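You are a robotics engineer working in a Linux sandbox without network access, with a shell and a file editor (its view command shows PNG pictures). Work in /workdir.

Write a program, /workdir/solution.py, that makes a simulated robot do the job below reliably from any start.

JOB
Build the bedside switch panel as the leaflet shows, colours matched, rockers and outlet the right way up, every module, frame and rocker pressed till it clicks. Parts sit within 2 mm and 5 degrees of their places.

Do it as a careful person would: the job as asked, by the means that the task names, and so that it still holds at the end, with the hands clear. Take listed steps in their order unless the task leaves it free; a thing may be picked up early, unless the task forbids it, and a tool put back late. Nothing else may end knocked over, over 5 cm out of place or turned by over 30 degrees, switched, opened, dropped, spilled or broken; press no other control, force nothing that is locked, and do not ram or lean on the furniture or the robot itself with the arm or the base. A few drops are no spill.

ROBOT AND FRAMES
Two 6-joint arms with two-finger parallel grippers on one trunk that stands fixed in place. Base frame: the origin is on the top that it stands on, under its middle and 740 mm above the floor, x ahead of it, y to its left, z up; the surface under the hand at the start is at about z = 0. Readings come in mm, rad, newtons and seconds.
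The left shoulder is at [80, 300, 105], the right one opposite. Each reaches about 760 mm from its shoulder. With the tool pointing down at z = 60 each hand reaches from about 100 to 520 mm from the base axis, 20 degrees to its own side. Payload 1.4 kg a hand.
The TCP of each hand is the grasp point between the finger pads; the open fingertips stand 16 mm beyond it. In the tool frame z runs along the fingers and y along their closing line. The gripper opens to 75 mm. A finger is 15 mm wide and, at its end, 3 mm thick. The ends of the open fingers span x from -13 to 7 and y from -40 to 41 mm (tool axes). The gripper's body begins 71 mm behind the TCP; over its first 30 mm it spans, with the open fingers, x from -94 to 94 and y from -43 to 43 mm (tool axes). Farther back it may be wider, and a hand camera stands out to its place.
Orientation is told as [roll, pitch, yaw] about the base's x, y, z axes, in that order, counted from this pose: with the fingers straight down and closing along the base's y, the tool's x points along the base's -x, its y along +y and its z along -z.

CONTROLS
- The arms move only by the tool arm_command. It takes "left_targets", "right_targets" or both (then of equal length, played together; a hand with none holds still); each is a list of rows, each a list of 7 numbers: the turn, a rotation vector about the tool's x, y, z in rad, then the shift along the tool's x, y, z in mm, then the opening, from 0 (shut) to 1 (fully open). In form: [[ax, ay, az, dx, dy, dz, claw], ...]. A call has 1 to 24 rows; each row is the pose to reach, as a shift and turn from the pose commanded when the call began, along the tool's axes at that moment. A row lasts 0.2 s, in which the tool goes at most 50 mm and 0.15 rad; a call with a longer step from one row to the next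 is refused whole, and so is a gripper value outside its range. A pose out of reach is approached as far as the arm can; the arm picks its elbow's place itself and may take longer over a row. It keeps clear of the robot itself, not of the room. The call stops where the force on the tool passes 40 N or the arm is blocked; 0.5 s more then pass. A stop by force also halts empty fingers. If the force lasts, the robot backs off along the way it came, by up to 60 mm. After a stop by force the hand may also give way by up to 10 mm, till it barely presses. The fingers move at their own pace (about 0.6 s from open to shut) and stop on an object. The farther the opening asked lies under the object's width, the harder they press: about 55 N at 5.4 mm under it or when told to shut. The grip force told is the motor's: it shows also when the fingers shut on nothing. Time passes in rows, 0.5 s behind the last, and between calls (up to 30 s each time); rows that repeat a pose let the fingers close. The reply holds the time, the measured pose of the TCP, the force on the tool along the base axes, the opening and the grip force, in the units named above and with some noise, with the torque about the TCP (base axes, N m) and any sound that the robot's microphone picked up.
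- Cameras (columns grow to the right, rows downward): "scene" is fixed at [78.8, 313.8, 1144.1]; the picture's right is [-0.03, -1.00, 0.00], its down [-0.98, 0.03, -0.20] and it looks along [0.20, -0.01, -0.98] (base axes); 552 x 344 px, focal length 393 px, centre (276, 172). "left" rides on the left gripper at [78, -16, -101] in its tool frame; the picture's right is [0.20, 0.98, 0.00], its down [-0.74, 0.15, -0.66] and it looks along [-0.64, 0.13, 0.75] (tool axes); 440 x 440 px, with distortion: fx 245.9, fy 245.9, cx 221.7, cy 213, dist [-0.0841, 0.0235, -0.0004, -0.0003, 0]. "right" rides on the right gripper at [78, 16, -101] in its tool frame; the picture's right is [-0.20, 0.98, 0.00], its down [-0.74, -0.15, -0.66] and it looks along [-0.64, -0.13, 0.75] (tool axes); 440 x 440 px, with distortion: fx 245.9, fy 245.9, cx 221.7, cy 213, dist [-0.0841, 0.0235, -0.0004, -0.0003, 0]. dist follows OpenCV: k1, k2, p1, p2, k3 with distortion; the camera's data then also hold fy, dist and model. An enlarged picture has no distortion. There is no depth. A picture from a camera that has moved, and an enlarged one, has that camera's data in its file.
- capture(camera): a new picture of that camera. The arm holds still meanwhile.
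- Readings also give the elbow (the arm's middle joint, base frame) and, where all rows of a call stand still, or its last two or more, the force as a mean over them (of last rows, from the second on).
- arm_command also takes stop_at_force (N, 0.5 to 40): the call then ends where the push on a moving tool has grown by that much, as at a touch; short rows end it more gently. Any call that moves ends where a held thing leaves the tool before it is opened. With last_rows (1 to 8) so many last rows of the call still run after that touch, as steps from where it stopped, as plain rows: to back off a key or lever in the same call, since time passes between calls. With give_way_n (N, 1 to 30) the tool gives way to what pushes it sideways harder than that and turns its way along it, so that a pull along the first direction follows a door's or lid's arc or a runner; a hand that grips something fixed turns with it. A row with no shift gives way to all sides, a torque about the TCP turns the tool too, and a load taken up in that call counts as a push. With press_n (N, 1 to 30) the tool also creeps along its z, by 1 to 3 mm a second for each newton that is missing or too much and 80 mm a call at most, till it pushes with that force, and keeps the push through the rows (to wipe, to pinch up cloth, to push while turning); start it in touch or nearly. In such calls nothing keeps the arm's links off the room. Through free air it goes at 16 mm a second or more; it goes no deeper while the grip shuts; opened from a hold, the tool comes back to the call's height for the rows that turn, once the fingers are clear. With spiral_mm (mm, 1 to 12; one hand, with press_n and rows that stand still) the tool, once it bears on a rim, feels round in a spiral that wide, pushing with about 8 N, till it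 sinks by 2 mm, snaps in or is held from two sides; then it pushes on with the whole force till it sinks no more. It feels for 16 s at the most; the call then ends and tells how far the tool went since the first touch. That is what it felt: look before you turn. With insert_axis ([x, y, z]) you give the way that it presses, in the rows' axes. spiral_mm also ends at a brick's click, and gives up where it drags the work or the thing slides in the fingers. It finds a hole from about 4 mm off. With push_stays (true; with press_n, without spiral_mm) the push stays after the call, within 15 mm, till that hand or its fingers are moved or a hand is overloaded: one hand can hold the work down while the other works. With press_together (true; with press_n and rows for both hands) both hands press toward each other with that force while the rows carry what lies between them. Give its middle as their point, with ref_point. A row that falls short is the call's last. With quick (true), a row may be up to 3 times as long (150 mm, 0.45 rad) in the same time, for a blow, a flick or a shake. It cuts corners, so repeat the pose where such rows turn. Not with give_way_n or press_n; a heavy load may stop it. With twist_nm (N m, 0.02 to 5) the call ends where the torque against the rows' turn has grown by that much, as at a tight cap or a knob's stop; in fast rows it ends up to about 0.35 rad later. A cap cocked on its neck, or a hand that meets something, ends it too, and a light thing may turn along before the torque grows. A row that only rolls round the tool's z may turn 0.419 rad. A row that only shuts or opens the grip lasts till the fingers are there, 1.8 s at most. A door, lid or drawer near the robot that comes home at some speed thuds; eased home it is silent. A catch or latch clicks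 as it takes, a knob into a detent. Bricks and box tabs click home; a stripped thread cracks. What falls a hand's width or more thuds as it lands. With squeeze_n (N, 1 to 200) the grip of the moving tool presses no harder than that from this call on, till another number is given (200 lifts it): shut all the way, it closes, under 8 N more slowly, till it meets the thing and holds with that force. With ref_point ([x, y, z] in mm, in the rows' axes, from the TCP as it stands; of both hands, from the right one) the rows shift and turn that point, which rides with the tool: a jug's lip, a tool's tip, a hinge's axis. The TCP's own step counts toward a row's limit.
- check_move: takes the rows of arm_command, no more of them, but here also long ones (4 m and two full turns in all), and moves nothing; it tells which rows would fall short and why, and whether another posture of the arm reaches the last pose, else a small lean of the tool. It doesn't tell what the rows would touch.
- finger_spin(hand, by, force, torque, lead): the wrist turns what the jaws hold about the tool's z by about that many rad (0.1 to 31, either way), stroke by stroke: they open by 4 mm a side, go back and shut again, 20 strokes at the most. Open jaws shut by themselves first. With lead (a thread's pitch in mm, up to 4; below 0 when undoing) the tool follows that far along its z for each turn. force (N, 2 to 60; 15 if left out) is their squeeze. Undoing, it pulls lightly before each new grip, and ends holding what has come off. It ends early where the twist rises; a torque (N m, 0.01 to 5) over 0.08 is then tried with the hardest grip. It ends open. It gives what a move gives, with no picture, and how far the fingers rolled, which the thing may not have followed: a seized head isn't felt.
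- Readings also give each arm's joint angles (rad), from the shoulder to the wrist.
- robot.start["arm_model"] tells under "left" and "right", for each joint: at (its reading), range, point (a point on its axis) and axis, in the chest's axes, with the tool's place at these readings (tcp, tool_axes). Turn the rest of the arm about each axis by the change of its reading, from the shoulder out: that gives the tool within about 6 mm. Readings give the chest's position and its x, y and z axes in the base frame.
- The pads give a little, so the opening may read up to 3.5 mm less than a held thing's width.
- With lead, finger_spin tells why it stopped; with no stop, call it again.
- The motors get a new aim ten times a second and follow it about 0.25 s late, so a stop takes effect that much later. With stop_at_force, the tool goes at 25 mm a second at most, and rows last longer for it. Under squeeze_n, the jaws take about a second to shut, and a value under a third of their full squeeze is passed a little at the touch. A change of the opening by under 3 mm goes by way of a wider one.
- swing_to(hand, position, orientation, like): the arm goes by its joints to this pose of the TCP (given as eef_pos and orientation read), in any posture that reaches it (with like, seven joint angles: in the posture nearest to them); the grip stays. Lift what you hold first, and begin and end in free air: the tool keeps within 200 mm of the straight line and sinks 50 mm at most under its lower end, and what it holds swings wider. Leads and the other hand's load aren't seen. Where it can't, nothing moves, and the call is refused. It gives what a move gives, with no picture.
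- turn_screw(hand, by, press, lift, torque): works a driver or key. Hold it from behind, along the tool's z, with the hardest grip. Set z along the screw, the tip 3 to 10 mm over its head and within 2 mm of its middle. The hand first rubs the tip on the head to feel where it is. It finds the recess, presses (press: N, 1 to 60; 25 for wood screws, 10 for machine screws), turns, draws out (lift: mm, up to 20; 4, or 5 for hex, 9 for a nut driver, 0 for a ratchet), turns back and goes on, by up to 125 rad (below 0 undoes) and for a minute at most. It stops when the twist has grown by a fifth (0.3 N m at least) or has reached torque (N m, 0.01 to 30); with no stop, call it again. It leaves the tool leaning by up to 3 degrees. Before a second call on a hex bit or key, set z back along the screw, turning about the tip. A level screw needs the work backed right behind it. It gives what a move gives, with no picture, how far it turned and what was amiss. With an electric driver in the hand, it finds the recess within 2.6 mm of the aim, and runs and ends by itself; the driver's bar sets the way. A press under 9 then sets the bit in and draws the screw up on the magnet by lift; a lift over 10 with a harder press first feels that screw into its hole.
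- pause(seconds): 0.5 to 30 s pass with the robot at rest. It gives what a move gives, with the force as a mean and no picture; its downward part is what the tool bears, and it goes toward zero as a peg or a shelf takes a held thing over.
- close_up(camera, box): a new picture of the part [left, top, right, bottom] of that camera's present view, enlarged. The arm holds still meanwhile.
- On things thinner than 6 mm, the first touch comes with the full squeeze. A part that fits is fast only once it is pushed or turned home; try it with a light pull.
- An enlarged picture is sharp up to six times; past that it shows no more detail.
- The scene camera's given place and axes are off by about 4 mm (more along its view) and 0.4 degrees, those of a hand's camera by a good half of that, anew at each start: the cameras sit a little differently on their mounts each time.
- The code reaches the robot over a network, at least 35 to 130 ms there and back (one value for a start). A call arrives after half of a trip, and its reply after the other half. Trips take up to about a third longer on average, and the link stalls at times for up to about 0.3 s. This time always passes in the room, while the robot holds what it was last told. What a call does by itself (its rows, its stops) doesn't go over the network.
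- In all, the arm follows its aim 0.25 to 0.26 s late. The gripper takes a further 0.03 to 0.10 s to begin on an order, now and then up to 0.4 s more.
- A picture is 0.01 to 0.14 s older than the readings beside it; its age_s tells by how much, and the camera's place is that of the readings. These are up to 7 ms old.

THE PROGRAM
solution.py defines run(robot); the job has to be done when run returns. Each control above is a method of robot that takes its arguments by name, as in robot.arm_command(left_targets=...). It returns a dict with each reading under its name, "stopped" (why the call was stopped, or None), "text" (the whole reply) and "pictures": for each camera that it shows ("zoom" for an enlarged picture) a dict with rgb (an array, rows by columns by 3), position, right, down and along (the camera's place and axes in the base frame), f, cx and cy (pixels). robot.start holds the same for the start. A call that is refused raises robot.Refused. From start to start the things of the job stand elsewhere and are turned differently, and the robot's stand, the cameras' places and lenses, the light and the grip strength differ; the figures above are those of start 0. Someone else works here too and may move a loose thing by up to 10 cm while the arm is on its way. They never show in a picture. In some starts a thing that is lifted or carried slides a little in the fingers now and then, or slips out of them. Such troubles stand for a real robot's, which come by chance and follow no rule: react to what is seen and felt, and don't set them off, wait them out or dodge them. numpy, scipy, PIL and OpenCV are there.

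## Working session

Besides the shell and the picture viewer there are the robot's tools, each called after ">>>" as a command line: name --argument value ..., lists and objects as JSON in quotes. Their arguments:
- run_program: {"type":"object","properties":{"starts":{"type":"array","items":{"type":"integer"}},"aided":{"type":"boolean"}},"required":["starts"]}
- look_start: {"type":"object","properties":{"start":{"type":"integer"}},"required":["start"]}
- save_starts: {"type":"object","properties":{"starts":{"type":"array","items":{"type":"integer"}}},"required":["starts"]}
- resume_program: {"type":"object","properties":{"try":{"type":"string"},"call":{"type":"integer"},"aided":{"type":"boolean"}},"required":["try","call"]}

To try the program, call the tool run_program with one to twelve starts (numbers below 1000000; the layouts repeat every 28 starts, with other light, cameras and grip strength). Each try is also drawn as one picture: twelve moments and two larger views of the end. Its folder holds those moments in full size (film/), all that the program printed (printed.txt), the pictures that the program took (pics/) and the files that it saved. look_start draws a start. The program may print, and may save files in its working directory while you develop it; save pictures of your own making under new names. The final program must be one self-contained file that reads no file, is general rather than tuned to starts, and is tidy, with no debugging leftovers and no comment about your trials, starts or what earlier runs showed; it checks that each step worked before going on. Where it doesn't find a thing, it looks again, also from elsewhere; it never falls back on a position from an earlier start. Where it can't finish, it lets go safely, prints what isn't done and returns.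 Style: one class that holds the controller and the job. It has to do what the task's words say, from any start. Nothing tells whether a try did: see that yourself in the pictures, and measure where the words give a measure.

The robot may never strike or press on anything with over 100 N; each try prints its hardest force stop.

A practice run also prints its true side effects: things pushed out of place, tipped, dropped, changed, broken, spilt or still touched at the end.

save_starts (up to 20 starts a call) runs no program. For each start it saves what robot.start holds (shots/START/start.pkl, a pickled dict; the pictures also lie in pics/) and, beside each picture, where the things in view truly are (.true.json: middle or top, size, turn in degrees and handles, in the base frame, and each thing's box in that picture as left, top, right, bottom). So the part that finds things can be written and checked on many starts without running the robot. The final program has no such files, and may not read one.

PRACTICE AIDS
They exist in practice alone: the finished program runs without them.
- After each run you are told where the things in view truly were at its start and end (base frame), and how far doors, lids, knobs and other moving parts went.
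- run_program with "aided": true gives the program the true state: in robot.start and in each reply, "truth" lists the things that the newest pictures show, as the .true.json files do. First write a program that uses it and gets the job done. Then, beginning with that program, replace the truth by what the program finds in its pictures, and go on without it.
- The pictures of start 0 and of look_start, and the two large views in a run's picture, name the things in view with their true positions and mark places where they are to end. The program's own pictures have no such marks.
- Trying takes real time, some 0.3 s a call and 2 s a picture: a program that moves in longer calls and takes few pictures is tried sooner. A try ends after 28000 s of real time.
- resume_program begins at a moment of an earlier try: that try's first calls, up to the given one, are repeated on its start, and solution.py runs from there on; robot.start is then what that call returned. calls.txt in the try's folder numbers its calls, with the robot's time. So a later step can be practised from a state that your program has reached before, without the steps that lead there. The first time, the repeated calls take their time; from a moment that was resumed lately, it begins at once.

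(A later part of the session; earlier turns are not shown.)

View /workdir/v/m1.png

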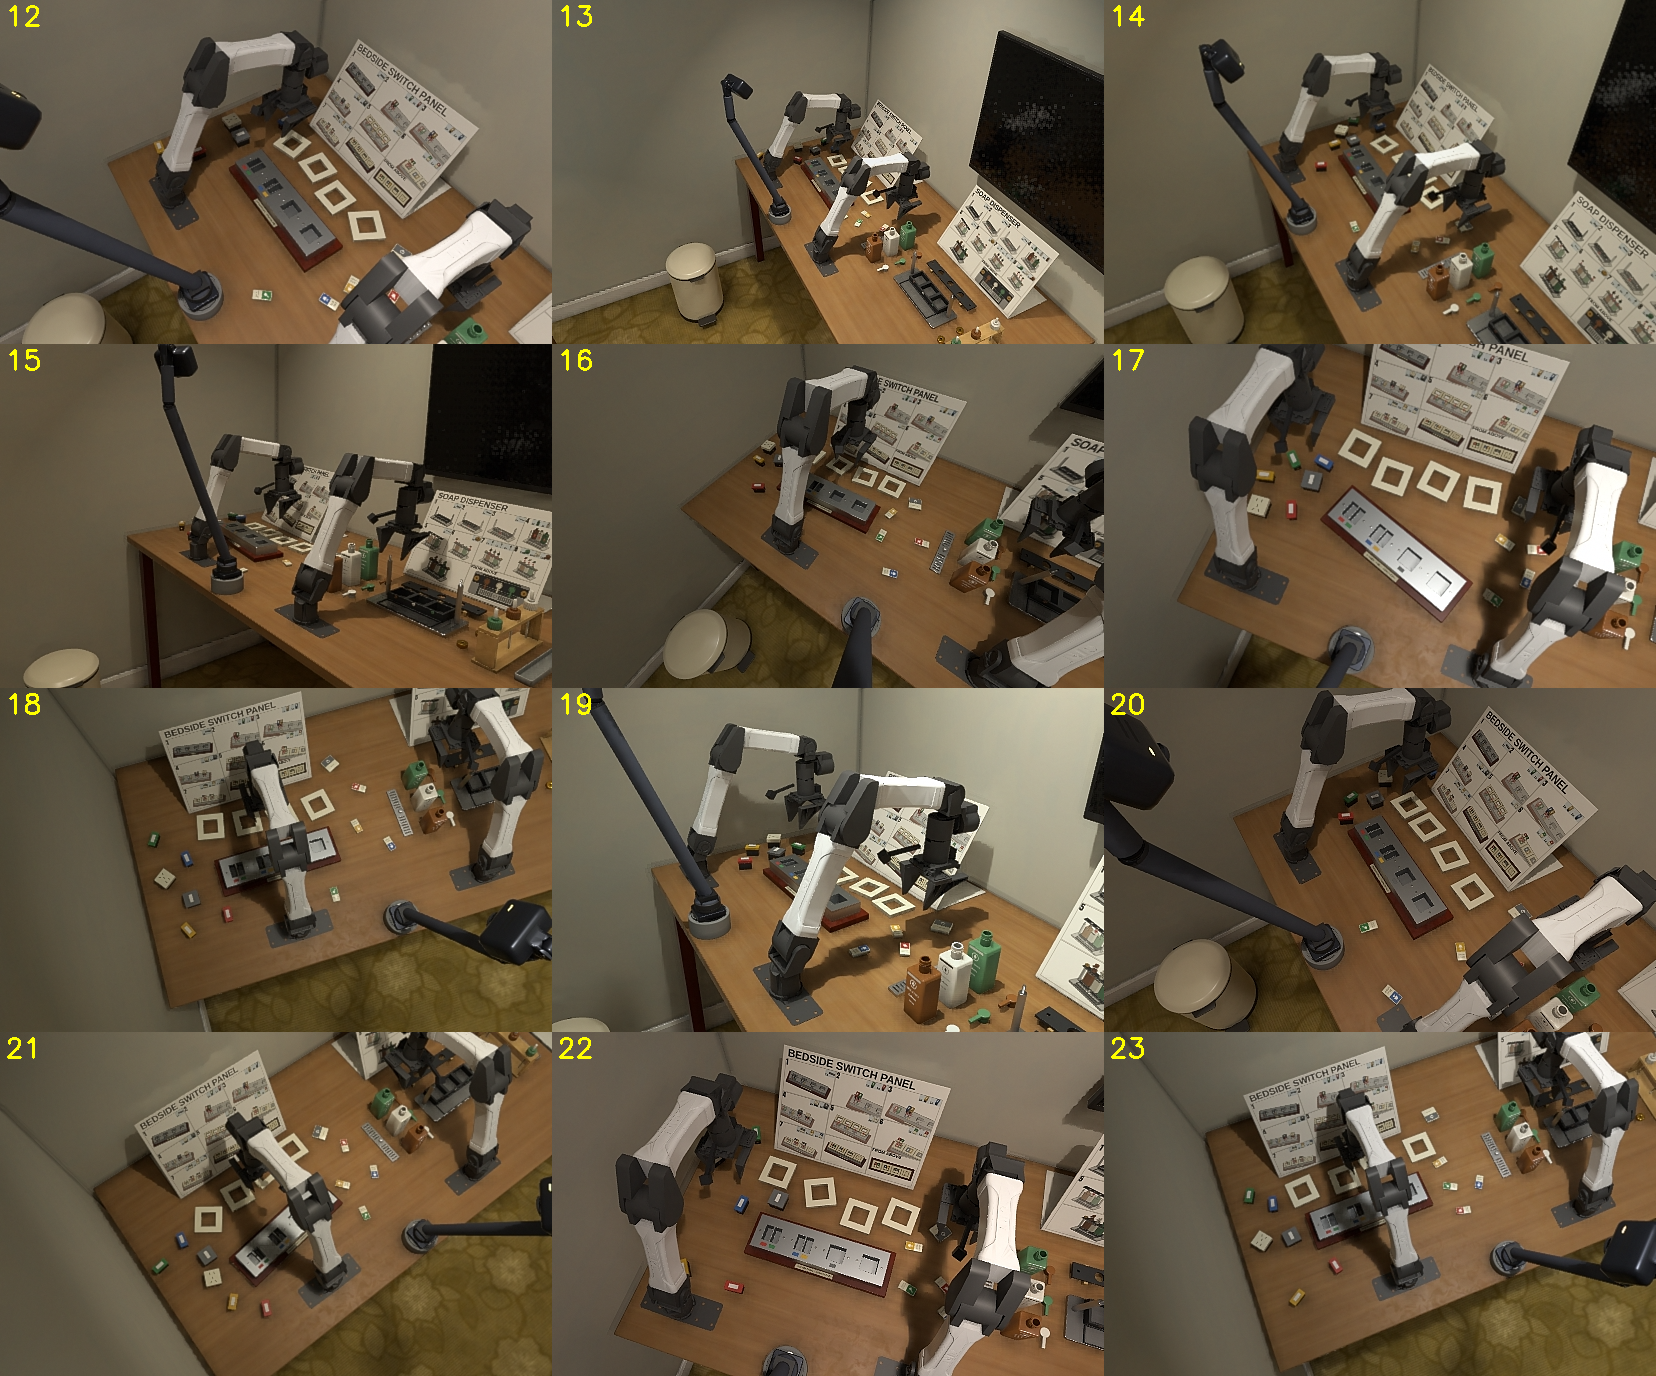

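View /workdir/v/m2.png

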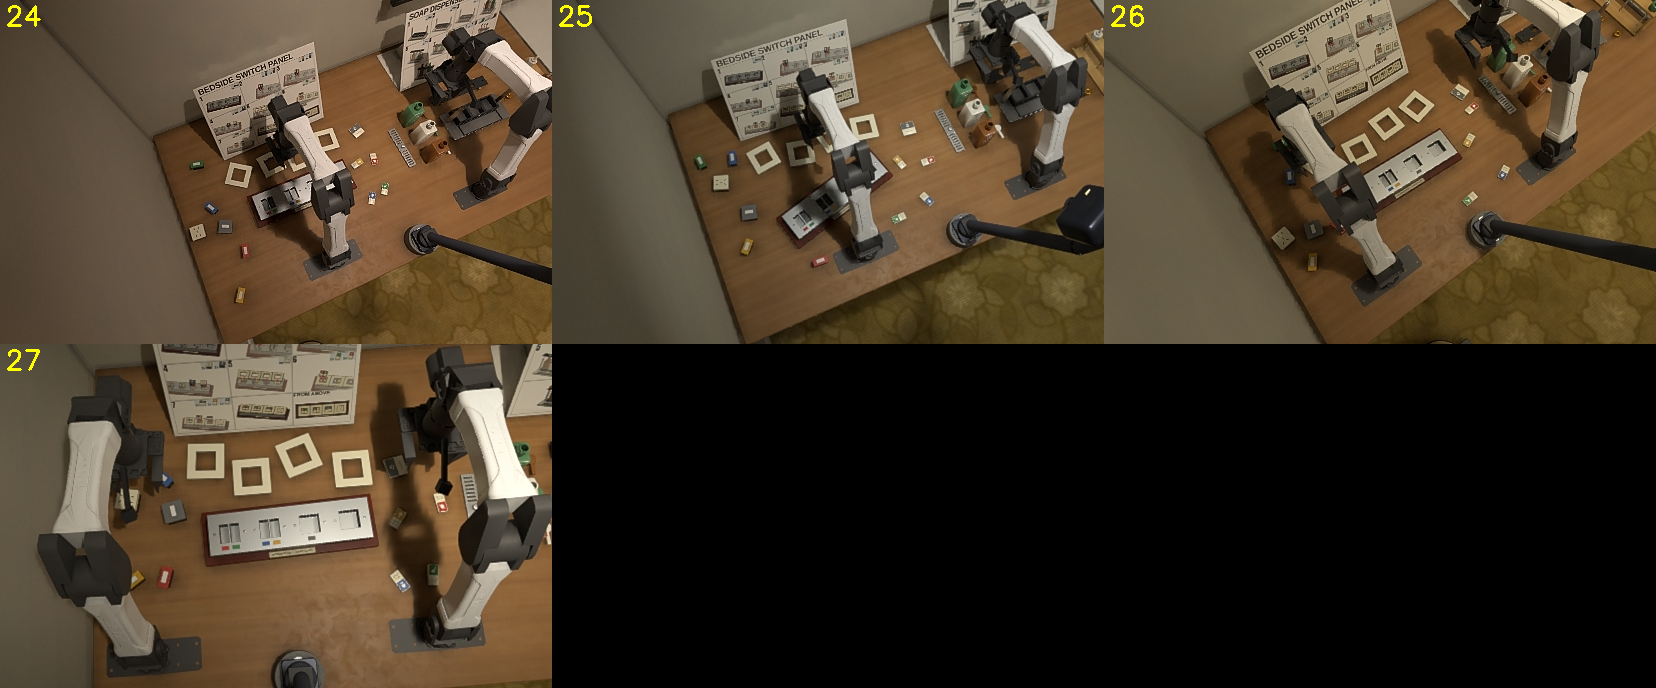

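```bash
cd /workdir; python3 -c "
import pickle,numpy as np
np.set_printoptions(precision=2,suppress=True)
for s in range(28):
    d=pickle.load(open(f'shots/{s}/start.pkl','rb'))
    p=d['pictures']['scene']
    L=d['pictures']['left']
    print(s,p['position'],p['along'],p['f'],p['rgb'].shape,'|',d['left_eef_pos'],d['right_eef_pos'],L['f'],L['cx'],L['cy'],L['rgb'].shape,L.get('dist'), d['arm_model']['left']['point'][0],d['arm_model']['right']['point'][0], d['chest position'])
"
```

```text
0 [  78.8  313.8 1144.1] [ 0.2  -0.01 -0.98] 393.2 (344, 552, 3) | [398.2, 296.9, 106.5] [399.6, -297.6, 126.7] 245.9 221.7 213.0 (440, 440, 3) [-0.08  0.02 -0.   -0.    0.  ] [60.0, 300.0, -40.9] [60.0, -300.0, -40.9] [-0.0, -0.0, 104.8]
1 [-102.7  392.7 1481.6] [ 0.29 -0.07 -0.96] 472.6 (344, 552, 3) | [188.5, 627.9, 113.0] [397.9, -296.9, 120.5] 245.9 221.7 213.0 (440, 440, 3) [-0.08  0.02 -0.   -0.    0.  ] [60.0, 300.0, -40.9] [60.0, -300.0, -40.9] [-0.0, 0.2, 104.9]
2 [-95.2  44.  640.9] [ 0.54  0.37 -0.76] 272.7 (344, 552, 3) | [397.3, 296.9, 118.5] [397.4, -297.3, 124.8] 245.9 221.7 213.0 (440, 440, 3) [-0.08  0.02 -0.   -0.    0.  ] [60.0, 300.0, -40.9] [60.0, -300.0, -40.9] [-0.1, -0.1, 105.0]
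3 [-393.3 -459.6  529.4] [ 0.7   0.59 -0.41] 464.2 (344, 552, 3) | [395.7, 296.8, 112.3] [398.2, -297.1, 119.3] 245.9 221.7 213.0 (440, 440, 3) [-0.08  0.02 -0.   -0.    0.  ] [60.0, 300.0, -40.9] [60.0, -300.0, -40.9] [0.1, 0.0, 105.0]
4 [-286.7 -561.9  345.1] [ 0.66  0.71 -0.25] 469.5 (344, 552, 3) | [397.2, 297.0, 113.5] [397.7, -296.9, 120.6] 245.9 221.7 213.0 (440, 440, 3) [-0.08  0.02 -0.   -0.    0.  ] [60.0, 300.0, -40.9] [60.0, -300.0, -40.9] [0.2, -0.0, 105.2]
5 [-176.8  324.6 1422.7] [ 0.35 -0.06 -0.94] 472.6 (344, 552, 3) | [396.8, 296.5, 113.7] [397.7, -297.4, 120.7] 245.9 221.7 213.0 (440, 440, 3) [-0.08  0.02 -0.   -0.    0.  ] [60.0, 300.0, -40.9] [60.0, -300.0, -40.9] [-0.1, 0.0, 105.0]
6 [  29.3 -114.5 1012.5] [ 0.27  0.22 -0.94] 391.5 (344, 552, 3) | [396.9, 297.2, 113.1] [398.3, -297.6, 120.0] 245.9 221.7 213.0 (440, 440, 3) [-0.08  0.02 -0.   -0.    0.  ] [60.0, 300.0, -40.9] [60.0, -300.0, -40.9] [-0.0, -0.1, 105.0]
7 [  38.2  315.8 1157.6] [ 0.25 -0.01 -0.97] 405.3 (344, 552, 3) | [395.9, 297.0, 120.7] [399.8, -297.1, 126.9] 245.9 221.7 213.0 (440, 440, 3) [-0.08  0.02 -0.   -0.    0.  ] [60.0, 300.0, -40.9] [60.0, -300.0, -40.9] [0.2, -0.1, 105.0]
8 [  50.3 -116.5 1047.7] [ 0.25  0.18 -0.95] 461.8 (344, 552, 3) | [398.5, 297.4, 113.4] [397.6, -297.3, 121.1] 245.9 221.7 213.0 (440, 440, 3) [-0.08  0.02 -0.   -0.    0.  ] [60.0, 300.0, -40.9] [60.0, -300.0, -40.9] [0.1, 0.0, 105.0]
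9 [-144.   202.2 1447.8] [ 0.32  0.02 -0.95] 472.6 (344, 552, 3) | [394.3, 296.9, 112.6] [398.6, -296.9, 119.3] 245.9 221.7 213.0 (440, 440, 3) [-0.08  0.02 -0.   -0.    0.  ] [60.0, 300.0, -40.9] [60.0, -300.0, -40.9] [-0.2, -0.1, 104.8]
10 [ 103.7  193.  1043.5] [ 0.21 -0.01 -0.98] 404.5 (344, 552, 3) | [396.1, 297.4, 127.8] [399.4, -297.2, 127.8] 245.9 221.7 213.0 (440, 440, 3) [-0.08  0.02 -0.   -0.    0.  ] [60.0, 300.0, -40.9] [60.0, -300.0, -40.9] [0.1, -0.1, 105.1]
11 [  81.2  207.9 1149.2] [ 0.15 -0.01 -0.99] 401.8 (344, 552, 3) | [396.7, 296.5, 105.2] [397.9, -297.1, 118.9] 245.9 221.7 213.0 (440, 440, 3) [-0.08  0.02 -0.   -0.    0.  ] [60.0, 300.0, -40.9] [60.0, -300.0, -40.9] [0.0, 0.1, 105.0]
12 [ -36.5 -366.7  912.1] [ 0.34  0.51 -0.79] 392.7 (344, 552, 3) | [398.0, 296.8, 104.6] [398.6, -296.8, 125.9] 245.9 221.7 213.0 (440, 440, 3) [-0.08  0.02 -0.   -0.    0.  ] [60.0, 300.0, -40.9] [60.0, -300.0, -40.9] [-0.1, -0.0, 105.1]
13 [ -498.5 -1526.   1433.5] [ 0.35  0.73 -0.59] 472.6 (344, 552, 3) | [397.5, 297.3, 105.4] [397.9, -297.1, 120.1] 245.9 221.7 213.0 (440, 440, 3) [-0.08  0.02 -0.   -0.    0.  ] [60.0, 300.0, -40.9] [60.0, -300.0, -40.9] [-0.0, 0.2, 104.9]
14 [ -279.2 -1075.8  1230.7] [ 0.35  0.65 -0.67] 472.6 (344, 552, 3) | [398.6, 296.8, 110.8] [398.3, -296.7, 118.1] 245.9 221.7 213.0 (440, 440, 3) [-0.08  0.02 -0.   -0.    0.  ] [60.0, 300.0, -40.9] [60.0, -300.0, -40.9] [0.1, 0.3, 104.8]
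15 [ -688.7 -1171.5   590.6] [ 0.58  0.78 -0.25] 472.6 (344, 552, 3) | [399.1, 297.1, 117.9] [398.5, -296.7, 120.4] 245.9 221.7 213.0 (440, 440, 3) [-0.08  0.02 -0.   -0.    0.  ] [60.0, 300.0, -40.9] [60.0, -300.0, -40.9] [0.0, -0.2, 104.9]
16 [-102.3   38.9  629.9] [ 0.44  0.3  -0.85] 208.1 (344, 552, 3) | [396.7, 296.4, 113.7] [398.7, -297.3, 120.5] 245.9 221.7 213.0 (440, 440, 3) [-0.08  0.02 -0.   -0.    0.  ] [60.0, 300.0, -40.9] [60.0, -300.0, -40.9] [-0.1, -0.1, 105.0]
17 [  23.8  -62.1 1027.5] [ 0.27  0.11 -0.96] 432.0 (344, 552, 3) | [398.1, 296.6, 113.8] [398.0, -297.0, 120.7] 245.9 221.7 213.0 (440, 440, 3) [-0.08  0.02 -0.   -0.    0.  ] [60.0, 300.0, -40.9] [60.0, -300.0, -40.9] [0.1, 0.0, 105.0]
18 [-101.   425.2 1436.3] [ 0.26 -0.08 -0.96] 472.6 (344, 552, 3) | [396.7, 296.9, 110.9] [398.8, -297.3, 119.2] 245.9 221.7 213.0 (440, 440, 3) [-0.08  0.02 -0.   -0.    0.  ] [60.0, 300.0, -40.9] [60.0, -300.0, -40.9] [0.1, 0.3, 104.9]
19 [ -261.2 -1002.2   662.6] [ 0.46  0.78 -0.43] 472.6 (344, 552, 3) | [394.9, 296.8, 115.0] [397.4, -297.1, 120.8] 245.9 221.7 213.0 (440, 440, 3) [-0.08  0.02 -0.   -0.    0.  ] [60.0, 300.0, -40.9] [60.0, -300.0, -40.9] [-0.1, -0.0, 104.8]
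20 [ -45.  -339.4  887.6] [ 0.29  0.46 -0.84] 368.6 (344, 552, 3) | [397.3, 297.3, 119.6] [398.3, -297.4, 126.2] 245.9 221.7 213.0 (440, 440, 3) [-0.08  0.02 -0.   -0.    0.  ] [60.0, 300.0, -40.9] [60.0, -300.0, -40.9] [0.1, -0.1, 105.0]
21 [ -48.6  591.  1425.7] [ 0.27 -0.2  -0.94] 472.6 (344, 552, 3) | [396.8, 297.1, 113.9] [397.4, -296.8, 121.8] 245.9 221.7 213.0 (440, 440, 3) [-0.08  0.02 -0.   -0.    0.  ] [60.0, 300.0, -40.9] [60.0, -300.0, -40.9] [-0.1, 0.0, 105.1]
22 [  22.7  -90.6 1012.5] [ 0.37  0.12 -0.92] 395.1 (344, 552, 3) | [397.4, 296.9, 113.3] [397.9, -296.8, 120.5] 245.9 221.7 213.0 (440, 440, 3) [-0.08  0.02 -0.   -0.    0.  ] [60.0, 300.0, -40.9] [60.0, -300.0, -40.9] [0.0, -0.1, 104.9]
23 [-131.7  471.2 1404.2] [ 0.3  -0.12 -0.95] 472.6 (344, 552, 3) | [397.7, 297.0, 102.1] [398.6, -296.9, 120.4] 245.9 221.7 213.0 (440, 440, 3) [-0.08  0.02 -0.   -0.    0.  ] [60.0, 300.0, -40.9] [60.0, -300.0, -40.9] [-0.1, -0.1, 105.0]
24 [  99.6  498.5 1100.7] [ 0.29 -0.13 -0.95] 313.6 (344, 552, 3) | [397.5, 296.7, 116.9] [397.8, -297.3, 124.1] 245.9 221.7 213.0 (440, 440, 3) [-0.08  0.02 -0.   -0.    0.  ] [60.0, 300.0, -40.9] [60.0, -300.0, -40.9] [0.0, 0.0, 105.0]
25 [-130.5  512.3 1448.9] [ 0.31 -0.13 -0.94] 472.6 (344, 552, 3) | [397.9, 296.9, 117.6] [397.4, -297.3, 122.4] 245.9 221.7 213.0 (440, 440, 3) [-0.08  0.02 -0.   -0.    0.  ] [60.0, 300.0, -40.9] [60.0, -300.0, -40.9] [-0.1, 0.0, 105.1]
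26 [ 46.5 343.4 996.6] [ 0.26 -0.18 -0.95] 344.8 (344, 552, 3) | [397.8, 297.0, 113.9] [398.4, -297.0, 120.8] 245.9 221.7 213.0 (440, 440, 3) [-0.08  0.02 -0.   -0.    0.  ] [60.0, 300.0, -40.9] [60.0, -300.0, -40.9] [-0.3, -0.2, 105.1]
27 [  96.8   34.2 1043.7] [ 0.23 -0.02 -0.97] 472.6 (344, 552, 3) | [397.2, 297.4, 113.4] [397.8, -297.3, 120.8] 245.9 221.7 213.0 (440, 440, 3) [-0.08  0.02 -0.   -0.    0.  ] [60.0, 300.0, -40.9] [60.0, -300.0, -40.9] [0.0, -0.2, 104.9]
```

```bash
cd /workdir; cat > solution.py <<'E'
import numpy as np, cv2
def run(robot):
    print(robot.start.keys())
    print(robot.start.get('truth'))
    for box in ([150,0,270,92],[230,0,370,92],[195,140,385,230],[370,90,470,260],[100,120,200,260],[180,80,280,160]):
        r=robot.close_up(camera='scene',box=box)
        print(r['text']); print({k:(v if k!='rgb' else v.shape) for k,v in r['pictures']['zoom'].items()})
    r=robot.arm_command(left_targets=[[0,0,0,0,0,-20*i,1] for i in range(1,6)])
    print(r.keys()); print(r['text']); print(r['pictures'].keys())
    r=robot.pause(seconds=1); print(r['text'])
    r=robot.check_move(left_targets=[[0,0,0,0,-300,0,1],[0,0,0,-400,-300,0,1]]); print(r.keys());print(r['text'])
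    r=robot.arm_command(left_targets=[[0,0,0,0,-30*i,0,1] for i in range(1,11)])
    print(r['text'])
    r=robot.capture(camera='left'); print(r['text'])
    print([m for m in dir(robot)])
E
```

```text
(no output)
```

>>> run_program --starts '[27]' --aided true

```text
start 27: the program ran to its end; ended at 4 s after 11 calls; force stops 0; side effects: none; picture: runs/004_start27/film.png
truly, at the start (base frame, mm): switch box middle [306.0, -7.0, 26.0], turned -88.0 degrees; red switch module middle [222.0, 266.0, 18.0], turned -107.0 degrees; do-not-disturb rocker middle [341.0, -352.0, 5.0], turned 96.0 degrees; green switch module middle [518.0, 337.0, 18.0], turned -68.0 degrees; make-up-room rocker middle [182.0, -310.0, 5.0], turned -98.0 degrees; blue switch module middle [446.0, 266.0, 18.0], turned 137.0 degrees; bed lamp rocker middle [174.0, -236.0, 5.0], turned 120.0 degrees; yellow switch module middle [220.0, 335.0, 18.0], turned -145.0 degrees; desk lamp rocker middle [312.0, -250.0, 5.0], turned -127.0 degrees; grey switch module middle [365.0, 244.0, 18.0], turned 101.0 degrees; master rocker middle [434.0, -263.0, 5.0], turned 11.0 degrees; outlet module middle [400.0, 344.0, 18.0], turned 169.0 degrees; cover frame middle [483.0, 170.0, 6.0], turned 176.0 degrees; cover frame middle [437.0, 68.0, 6.0], turned -90.0 degrees; cover frame middle [479.0, -44.0, 6.0], turned -162.0 degrees; cover frame middle [437.0, -162.0, 6.0], turned -90.0 degrees
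truly, at the end (base frame, mm): switch box middle [306.0, -7.0, 26.0], turned -88.0 degrees; red switch module middle [222.0, 266.0, 18.0], turned -107.0 degrees; do-not-disturb rocker middle [341.0, -352.0, 5.0], turned 96.0 degrees; green switch module middle [518.0, 337.0, 18.0], turned -68.0 degrees; make-up-room rocker middle [182.0, -310.0, 5.0], turned -98.0 degrees; blue switch module middle [446.0, 266.0, 18.0], turned 137.0 degrees; bed lamp rocker middle [174.0, -236.0, 5.0], turned 120.0 degrees; desk lamp rocker middle [312.0, -250.0, 5.0], turned -127.0 degrees; grey switch module middle [365.0, 244.0, 18.0], turned 101.0 degrees; master rocker middle [434.0, -263.0, 5.0], turned 11.0 degrees; outlet module middle [400.0, 344.0, 18.0], turned 169.0 degrees; cover frame middle [483.0, 170.0, 6.0], turned 176.0 degrees; cover frame middle [437.0, 68.0, 6.0], turned -90.0 degrees; cover frame middle [479.0, -44.0, 6.0], turned -162.0 degrees; cover frame middle [437.0, -162.0, 6.0], turned -90.0 degrees; drip grid middle [322.0, -423.0, 13.0], turned 0.0 degrees
1.0, 0.0, 0.0], [0.0, 1.0, 0.0], [0.0, 0.0, 1.0]]
dict_keys([])
t: 3.1
left_eef_pos: [396.7, 297.0, 147.8]
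left_orientation: [-0.002, 0.019, 0.002]
left_contact_force: [-2.4, -1.0, -1.2]
left_mean force: [-1.48, -0.04, -0.84]
left_wrist_torque: [0.01, -0.01, 0.0]
left_gripper_width: 74.8
left_gripper_force: 0.0
left_joint angles: [0.007, 0.461, 0.0, 1.169, 1.531, 1.569, 0.009]
left_elbow: [196.2, 297.8, 344.8]
right_eef_pos: [397.8, -297.1, 120.8]
right_orientation: [0.003, 0.029, 0.0]
right_contact_force: [0.3, 0.5, -0.6]
right_mean force: [0.0, 0.19, 0.2]
right_wrist_torque: [-0.02, 0.0, -0.01]
right_gripper_width: 75.1
right_gripper_force: 0.1
right_joint angles: [0.007, 0.461, 0.0, 1.279, 1.431, 1.567, 0.007]
right_elbow: [198.5, -298.7, 340.9]
chest position: [0.0, -0.2, 104.9]
chest axes: [[1.0, 0.0, 0.0], [0.0, 1.0, 0.0], [0.0, 0.0, 1.0]]
dict_keys(['stopped', 'text', 'left hand would fall short', 'truth', 'pictures'])
left hand would fall short: row 1, 2 (row 1: joint 4 at its end (1 is at the shoulder); short by 220.0 mm and 0.0 rad; no clear posture reaches the last pose from here)
t: 4.3
left_eef_pos: [397.5, 226.7, 146.3]
left_orientation: [-0.005, 0.014, -0.003]
left_contact_force: [3.5, 0.0, 1.8]
left_wrist_torque: [0.02, 0.04, -0.03]
left_gripper_width: 74.8
left_gripper_force: 0.0
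left_joint angles: [0.187, 0.487, 0.0, 1.133, 1.532, 1.564, 0.183]
left_elbow: [201.4, 271.6, 335.3]
left hand out of reach, approached as far as the arm can: row 3 (row 3: joint 4 at its end (1 is at the shoulder); short by 20.0 mm and 0.0 rad)
right_eef_pos: [397.8, -297.3, 120.8]
right_orientation: [0.003, 0.029, 0.0]
right_contact_force: [0.7, -0.2, -0.4]
right_wrist_torque: [-0.01, 0.03, 0.03]
right_gripper_width: 75.1
right_gripper_force: 0.0
right_joint angles: [0.005, 0.461, 0.0, 1.279, 1.431, 1.567, 0.005]
right_elbow: [198.5, -298.7, 340.9]
left joints allow a turn about the tool's z of: [2.269, -1.92]
chest position: [0.0, -0.2, 104.9]
chest axes: [[1.0, 0.0, 0.0], [0.0, 1.0, 0.0], [0.0, 0.0, 1.0]]
taken
['Refused', '__class__', '__delattr__', '__dict__', '__dir__', '__doc__', '__eq__', '__firstlineno__', '__format__', '__ge__', '__getattr__', '__getattribute__', '__getstate__', '__gt__', '__hash__', '__init__', '__init_subclass__', '__le__', '__lt__', '__module__', '__ne__', '__new__', '__reduce__', '__reduce_ex__', '__repr__', '__setattr__', '__sizeof__', '__static_attributes__', '__str__', '__subclasshook__', '__weakref__', '_answer', '_n', 'start']
```

```bash
cd /workdir; ls -R runs/004_start27; cat runs/004_start27/printed.txt | cut -c1-600 | head -90; cat runs/004_start27/calls.txt
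```

```text
runs/004_start27:
calls.txt
film
film.png
pics
printed.txt
solution.py

runs/004_start27/film:
00_0s.png
01_0s.png
02_0s.png
03_0s.png
04_0s.png
05_0s.png
06_4s.png
07_4s.png
08_4s.png
09_4s.png
10_4s.png
11_4s.png

runs/004_start27/pics:
000_left.json
000_left.png
000_right.json
000_right.png
000_scene.json
000_scene.png
001_zoom.json
001_zoom.png
002_zoom.json
002_zoom.png
003_zoom.json
003_zoom.png
004_zoom.json
004_zoom.png
005_zoom.json
005_zoom.png
006_zoom.json
006_zoom.png
011_left.json
011_left.png
dict_keys(['stopped', 'text', 't', 'left_eef_pos', 'left_orientation', 'left_contact_force', 'left_wrist_torque', 'left_gripper_width', 'left_gripper_force', 'left_joint angles', 'left_elbow', 'right_eef_pos', 'right_orientation', 'right_contact_force', 'right_wrist_torque', 'right_gripper_width', 'right_gripper_force', 'right_joint angles', 'right_elbow', 'chest position', 'chest axes', 'truth', 'pictures', 'arm_model'])
[{'name': 'switch box', 'centre': [306.0, -7.0, 26.0], 'size': [380.0, 120.0, 52.0], 'yaw': -88.0, 'tilt': 0, 'foot_top_z': [0.0, 52.0]}, {'name': 'red switch module', 'centre': [222.0, 266.0, 18.0], 'size': [22.0, 45.0, 36.0], 'yaw': -107.0, 'tilt': 0, 'foot_top_z': [0.0, 36.0]}, {'name': 'do-not-disturb rocker', 'centre': [341.0, -352.0, 5.0], 'size': [22.0, 44.0, 10.0], 'yaw': 96.0, 'tilt': 0, 'foot_top_z': [0.0, 10.0]}, {'name': 'green switch module', 'centre': [518.0, 337.0, 18.0], 'size': [22.0, 45.0, 36.0], 'yaw': -68.0, 'tilt': 0, 'foot_top_z': [0.0, 36.0]}, {'name': 'make-up-room rock
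3.74 times; it has an f, cx and cy of its own
{'position': array([  96.8,   34.2, 1043.7]), 'right': array([-0.0789, -0.9969,  0.    ]), 'down': array([-0.9707,  0.0769, -0.2277]), 'along': array([ 0.227 , -0.018 , -0.9737]), 'f': 1767.0, 'cx': 522.8, 'cy': 643.1, 'age_s': 0.052, 'rgb': (344, 552, 3)}
3.74 times; it has an f, cx and cy of its own
{'position': array([  96.8,   34.2, 1043.7]), 'right': array([-0.0789, -0.9969,  0.    ]), 'down': array([-0.9707,  0.0769, -0.2277]), 'along': array([ 0.227 , -0.018 , -0.9737]), 'f': 1767.0, 'cx': 186.3, 'cy': 643.1, 'age_s': 0.032, 'rgb': (344, 552, 3)}
2.90 times; it has an f, cx and cy of its own
{'position': array([  96.8,   34.2, 1043.7]), 'right': array([-0.0789, -0.9969,  0.    ]), 'down': array([-0.9707,  0.0769, -0.2277]), 'along': array([ 0.227 , -0.018 , -0.9737]), 'f': 1372.9, 'cx': 235.3, 'cy': 134.2, 'age_s': 0.022, 'rgb': (344, 552, 3)}
2.02 times; it has an f, cx and cy of its own
{'position': array([  96.8,   34.2, 1043.7]), 'right': array([-0.0789, -0.9969,  0.    ]), 'down': array([-0.9707,  0.0769, -0.2277]), 'along': array([ 0.227 , -0.018 , -0.9737]), 'f': 956.3, 'cx': -6.5, 'cy': 165.9, 'age_s': 0.045, 'rgb': (344, 552, 3)}
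2.46 times; it has an f, cx and cy of its own
{'position': array([  96.8,   34.2, 1043.7]), 'right': array([-0.0789, -0.9969,  0.    ]), 'down': array([-0.9707,  0.0769, -0.2277]), 'along': array([ 0.227 , -0.018 , -0.9737]), 'f': 1161.2, 'cx': 585.6, 'cy': 127.8, 'age_s': 0.035, 'rgb': (344, 552, 3)}
4.30 times; it has an f, cx and cy of its own
{'position': array([  96.8,   34.2, 1043.7]), 'right': array([-0.0789, -0.9969,  0.    ]), 'down': array([-0.9707,  0.0769, -0.2277]), 'along': array([ 0.227 , -0.018 , -0.9737]), 'f': 2032.0, 'cx': 473.8, 'cy': 395.6, 'age_s': 0.038, 'rgb': (344, 552, 3)}
dict_keys(['stopped', 'text', 't', 'left_eef_pos', 'left_orientation', 'left_contact_force', 'left_wrist_torque', 'left_gripper_width', 'left_gripper_force', 'left_joint angles', 'left_elbow', 'left hand out of reach, approached as far as the arm can', 'right_eef_pos', 'right_orientation', 'right_contact_force', 'right_wrist_torque', 'right_gripper_width', 'right_gripper_force', 'right_joint angles', 'right_elbow', "left joints allow a turn about the tool's z of", 'chest position', 'chest axes', 'truth', 'pictures'])
t: 1.5
left_eef_pos: [395.9, 297.5, 148.0]
left_orientation: [-0.002, 0.019, 0.002]
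left_contact_force: [-2.5, -0.2, -0.6]
left_wrist_torque: [0.01, -0.06, 0.01]
left_gripper_width: 74.8
left_gripper_force: 0.1
left_joint angles: [0.005, 0.457, 0.0, 1.171, 1.532, 1.569, 0.007]
left_elbow: [196.2, 297.8, 344.8]
left hand out of reach, approached as far as the arm can: row 2 (row 2: joint 4 at its end (1 is at the shoulder); short by 7.0 mm and 0.0 rad)
right_eef_pos: [397.8, -297.1, 120.8]
right_orientation: [0.003, 0.029, 0.0]
right_contact_force: [0.0, 1.1, -0.7]
right_wrist_torque: [0.01, 0.01, 0.0]
right_gripper_width: 75.1
right_gripper_force: 0.1
right_joint angles: [0.007, 0.461, 0.0, 1.279, 1.431, 1.567, 0.007]
right_elbow: [198.5, -298.7, 340.9]
left joints allow a turn about the tool's z of: [2.094, -2.094]
chest position: [0.0, -0.2, 104.9]
chest axes: [[1.0, 0.0, 0.0], [0.0, 1.0, 0.0], [0.0, 0.0, 1.0]]
dict_keys([])
t: 3.1
left_eef_pos: [396.7, 297.0, 147.8]
left_orientation: [-0.002, 0.019, 0.002]
left_contact_force: [-2.4, -1.0, -1.2]
left_mean force: [-1.48, -0.04, -0.84]
left_wrist_torque: [0.01, -0.01, 0.0]
left_gripper_width: 74.8
left_gripper_force: 0.0
left_joint angles: [0.007, 0.461, 0.0, 1.169, 1.531, 1.569, 0.009]
left_elbow: [196.2, 297.8, 344.8]
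right_eef_pos: [397.8, -297.1, 120.8]
right_orientation: [0.003, 0.029, 0.0]
right_contact_force: [0.3, 0.5, -0.6]
right_mean force: [0.0, 0.19, 0.2]
right_wrist_torque: [-0.02, 0.0, -0.01]
right_gripper_width: 75.1
right_gripper_force: 0.1
right_joint angles: [0.007, 0.461, 0.0, 1.279, 1.431, 1.567, 0.007]
right_elbow: [198.5, -298.7, 340.9]
chest position: [0.0, -0.2, 104.9]
chest axes: [[1.0, 0.0, 0.0], [0.0, 1.0, 0.0], [0.0, 0.0, 1.0]]
dict_keys(['stopped', 'text', 'left hand would fall short', 'truth', 'pictures'])
left hand would fall short: row 1, 2 (row 1: joint 4 at its end (1 is at the shoulder); short by 220.0 mm and 0.0 rad; no clear posture reaches the last pose from here)
t: 4.3
left_eef_pos: [397.5, 226.7, 146.3]
left_orientation: [-0.005, 0.014, -0.003]
left_contact_force: [3.5, 0.0, 1.8]
left_wrist_torque: [0.02, 0.04, -0.03]
left_gripper_width: 74.8
left_gripper_force: 0.0
left_joint angles: [0.187, 0.487, 0.0, 1.133, 1.532, 1.564, 0.183]
left_elbow: [201.4, 271.6, 335.3]
left hand out of reach, approached as far as the arm can: row 3 (row 3: joint 4 at its end (1 is at the shoulder); short by 20.0 mm and 0.0 rad)
right_eef_pos: [397.8, -297.3, 120.8]
right_orientation: [0.003, 0.029, 0.0]
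right_contact_force: [0.7, -0.2, -0.4]
right_wrist_torque: [-0.01, 0.03, 0.03]
right_gripper_width: 75.1
right_gripper_force: 0.0
right_joint angles: [0.005, 0.461, 0.0, 1.279, 1.431, 1.567, 0.005]
right_elbow: [198.5, -298.7, 340.9]
left joints allow a turn about the tool's z of: [2.269, -1.92]
chest position: [0.0, -0.2, 104.9]
chest axes: [[1.0, 0.0, 0.0], [0.0, 1.0, 0.0], [0.0, 0.0, 1.0]]
taken
['Refused', '__class__', '__delattr__', '__dict__', '__dir__', '__doc__', '__eq__', '__firstlineno__', '__format__', '__ge__', '__getattr__', '__getattribute__', '__getstate__', '__gt__', '__hash__', '__init__', '__init_subclass__', '__le__', '__lt__', '__module__', '__ne__', '__new__', '__reduce__', '__reduce_ex__', '__repr__', '__setattr__', '__sizeof__', '__static_attributes__', '__str__', '__subclasshook__', '__weakref__', '_answer', '_n', 'start']
1 0.1 s close_up
2 0.2 s close_up
3 0.2 s close_up
4 0.3 s close_up
5 0.4 s close_up
6 0.5 s close_up
7 1.5 s arm_command
8 3.1 s pause
9 3.1 s check_move
10 4.3 s arm_command
11 4.4 s capture
```

```bash
cd /workdir; cat > mont.py <<'E'
import sys,cv2,numpy as np,os
def mont(files,out,cols=3,scale=1.0,label=True):
    ims=[]
    for f in files:
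        im=cv2.imread(f) if isinstance(f,str) else f
        if scale!=1: im=cv2.resize(im,None,fx=scale,fy=scale,interpolation=cv2.INTER_CUBIC if scale>1 else cv2.INTER_AREA)
        if label and isinstance(f,str): cv2.putText(im,os.path.basename(f)[:-4],(3,14),0,0.5,(0,255,255),1)
        ims.append(im)
    H=max(i.shape[0] for i in ims);W=max(i.shape[1] for i in ims)
    ims=[cv2.copyMakeBorder(i,0,H-i.shape[0],0,W-i.shape[1],0) for i in ims]
    while len(ims)%cols: ims.append(ims[0]*0)
    cv2.imwrite(out,np.vstack([np.hstack(ims[i:i+cols]) for i in range(0,len(ims),cols)]))
if __name__=='__main__':
    mont(sys.argv[4:],sys.argv[1],int(sys.argv[2]),float(sys.argv[3]))
E
python3 mont.py v/a.png 2 1.5 runs/004_start27/pics/00[1-6]_zoom.png
```

```text
(no output)
```

View /workdir/v/a.png

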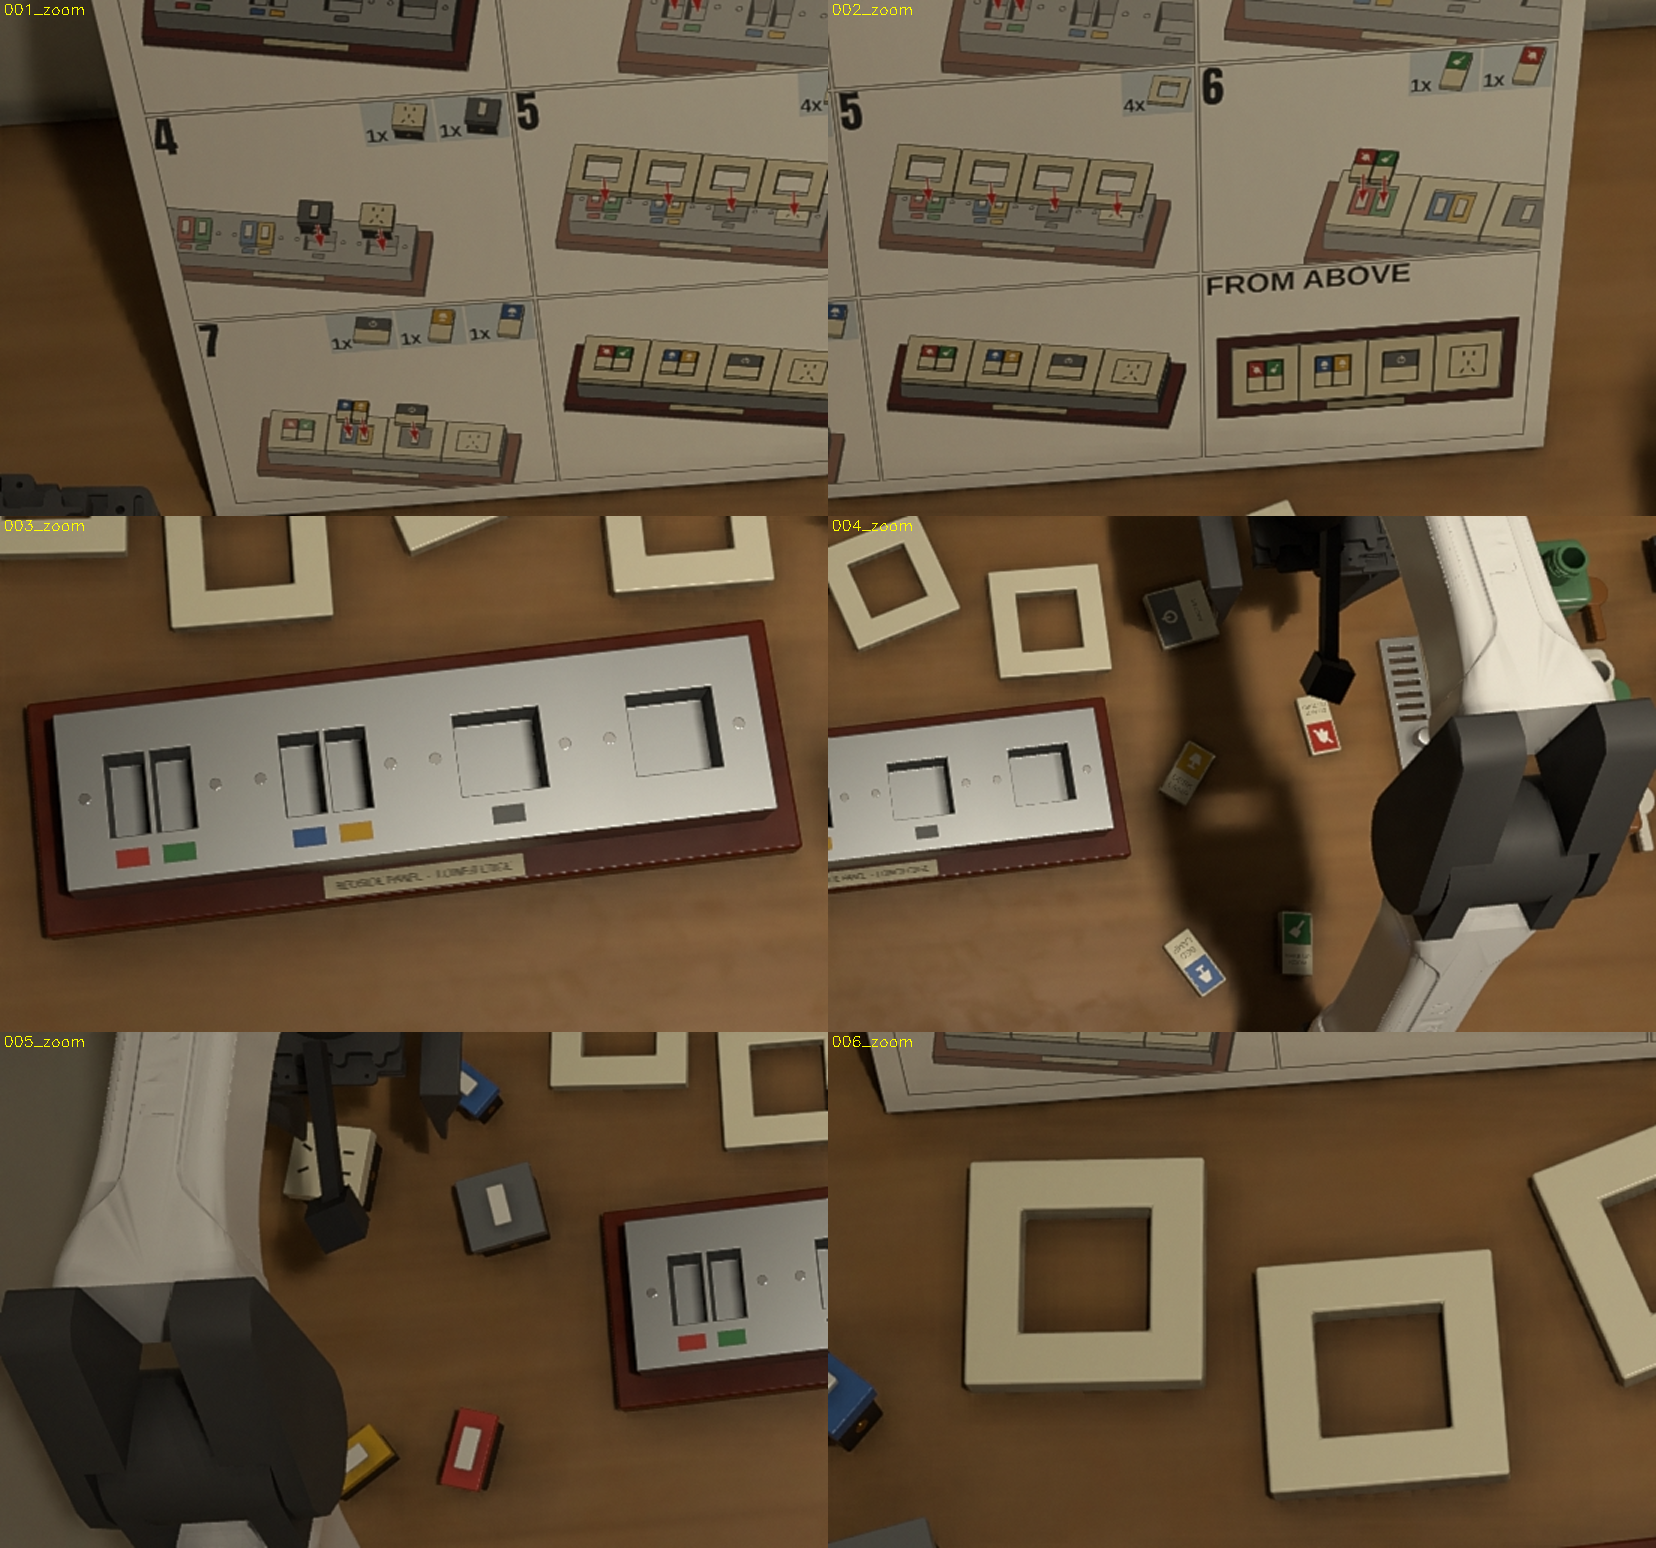

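```bash
cd /workdir
python3 - <<'E'
import pickle,numpy as np
from scipy.spatial.transform import Rotation as Ro
np.set_printoptions(precision=3,suppress=True,linewidth=150)
for s in (0,1,2,3):
  d=pickle.load(open(f'shots/{s}/start.pkl','rb'))
  for h in ('left','right'):
    m=d['arm_model'][h]
    q=np.array(m['at']);P=np.array(m['point']);A=np.array(m['axis'])
    # undo to reference config
    ref=np.array([0,0,0,np.pi/2,np.pi/2,np.pi/2,0])
    tcp=np.array(m['tcp']);T=np.array(m['tool_axes']).T
    for i in (0,1,3,4,5,6):
        R=Ro.from_rotvec(A[i]/np.linalg.norm(A[i])*(ref[i]-q[i])).as_matrix()
        for j in range(i+1,7):
            P[j]=P[i]+R@(P[j]-P[i]);A[j]=R@A[j]
        tcp=P[i]+R@(tcp-P[i]);T=R@T
    if s==0: print(h);print(np.hstack([P,A]));print(m['range'])
    print(tcp,T.ravel())
E
```

```text
left
[[ 60.    300.    -40.9     0.      0.     -1.   ]
 [ 80.001 299.94    0.      0.      1.      0.   ]
 [ 80.001 299.94    0.      0.      0.      0.   ]
 [ 79.964 299.941 264.021   0.      1.      0.   ]
 [324.955 300.002 324.001   0.      1.      0.   ]
 [364.511 299.968 249.96    1.     -0.      0.   ]
 [324.992 299.986 214.681   0.     -0.      1.   ]]
[[-2.58309, 3.01942], [-1.53589, 2.05949], [0.0, 0.0], [0.03491, 3.05433], [-1.53589, 1.53589], [0.03491, 3.10669], [-2.05949, 2.05949]]
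[281.047 300.019  83.696] [-1.  0. -0.  0.  1.  0.  0.  0. -1.]
right
[[  60.    -300.     -40.9      0.       0.       1.   ]
 [  80.    -300.012    0.       0.       1.       0.   ]
 [  80.    -300.012    0.       0.       0.       0.   ]
 [  80.01  -299.956  264.038    0.       1.      -0.   ]
 [ 324.965 -299.959  324.043    0.       1.       0.   ]
 [ 364.467 -300.072  249.974   -1.       0.       0.   ]
 [ 325.024 -300.01   214.724   -0.      -0.      -1.   ]]
[[-2.58309, 3.01942], [-1.53589, 2.05949], [0.0, 0.0], [0.03491, 3.05433], [-1.53589, 1.53589], [0.03491, 3.10669], [-2.05949, 2.05949]]
[ 280.986 -300.071   83.671] [-1.  0. -0. -0.  1. -0.  0.  0. -1.]
[281.067 299.99   83.75 ] [-1.  0.  0.  0.  1. -0. -0. -0. -1.]
[ 280.951 -299.99    83.698] [-1. -0. -0. -0.  1.  0.  0.  0. -1.]
[280.988 300.043  83.713] [-1. -0.  0. -0.  1.  0. -0. -0. -1.]
[ 281.011 -299.998   83.695] [-1.  0. -0.  0.  1.  0.  0.  0. -1.]
[281.049 299.985  83.754] [-1.  0.  0.  0.  1. -0. -0. -0. -1.]
[ 280.946 -300.022   83.714] [-1.  0. -0.  0.  1. -0.  0. -0. -1.]
```

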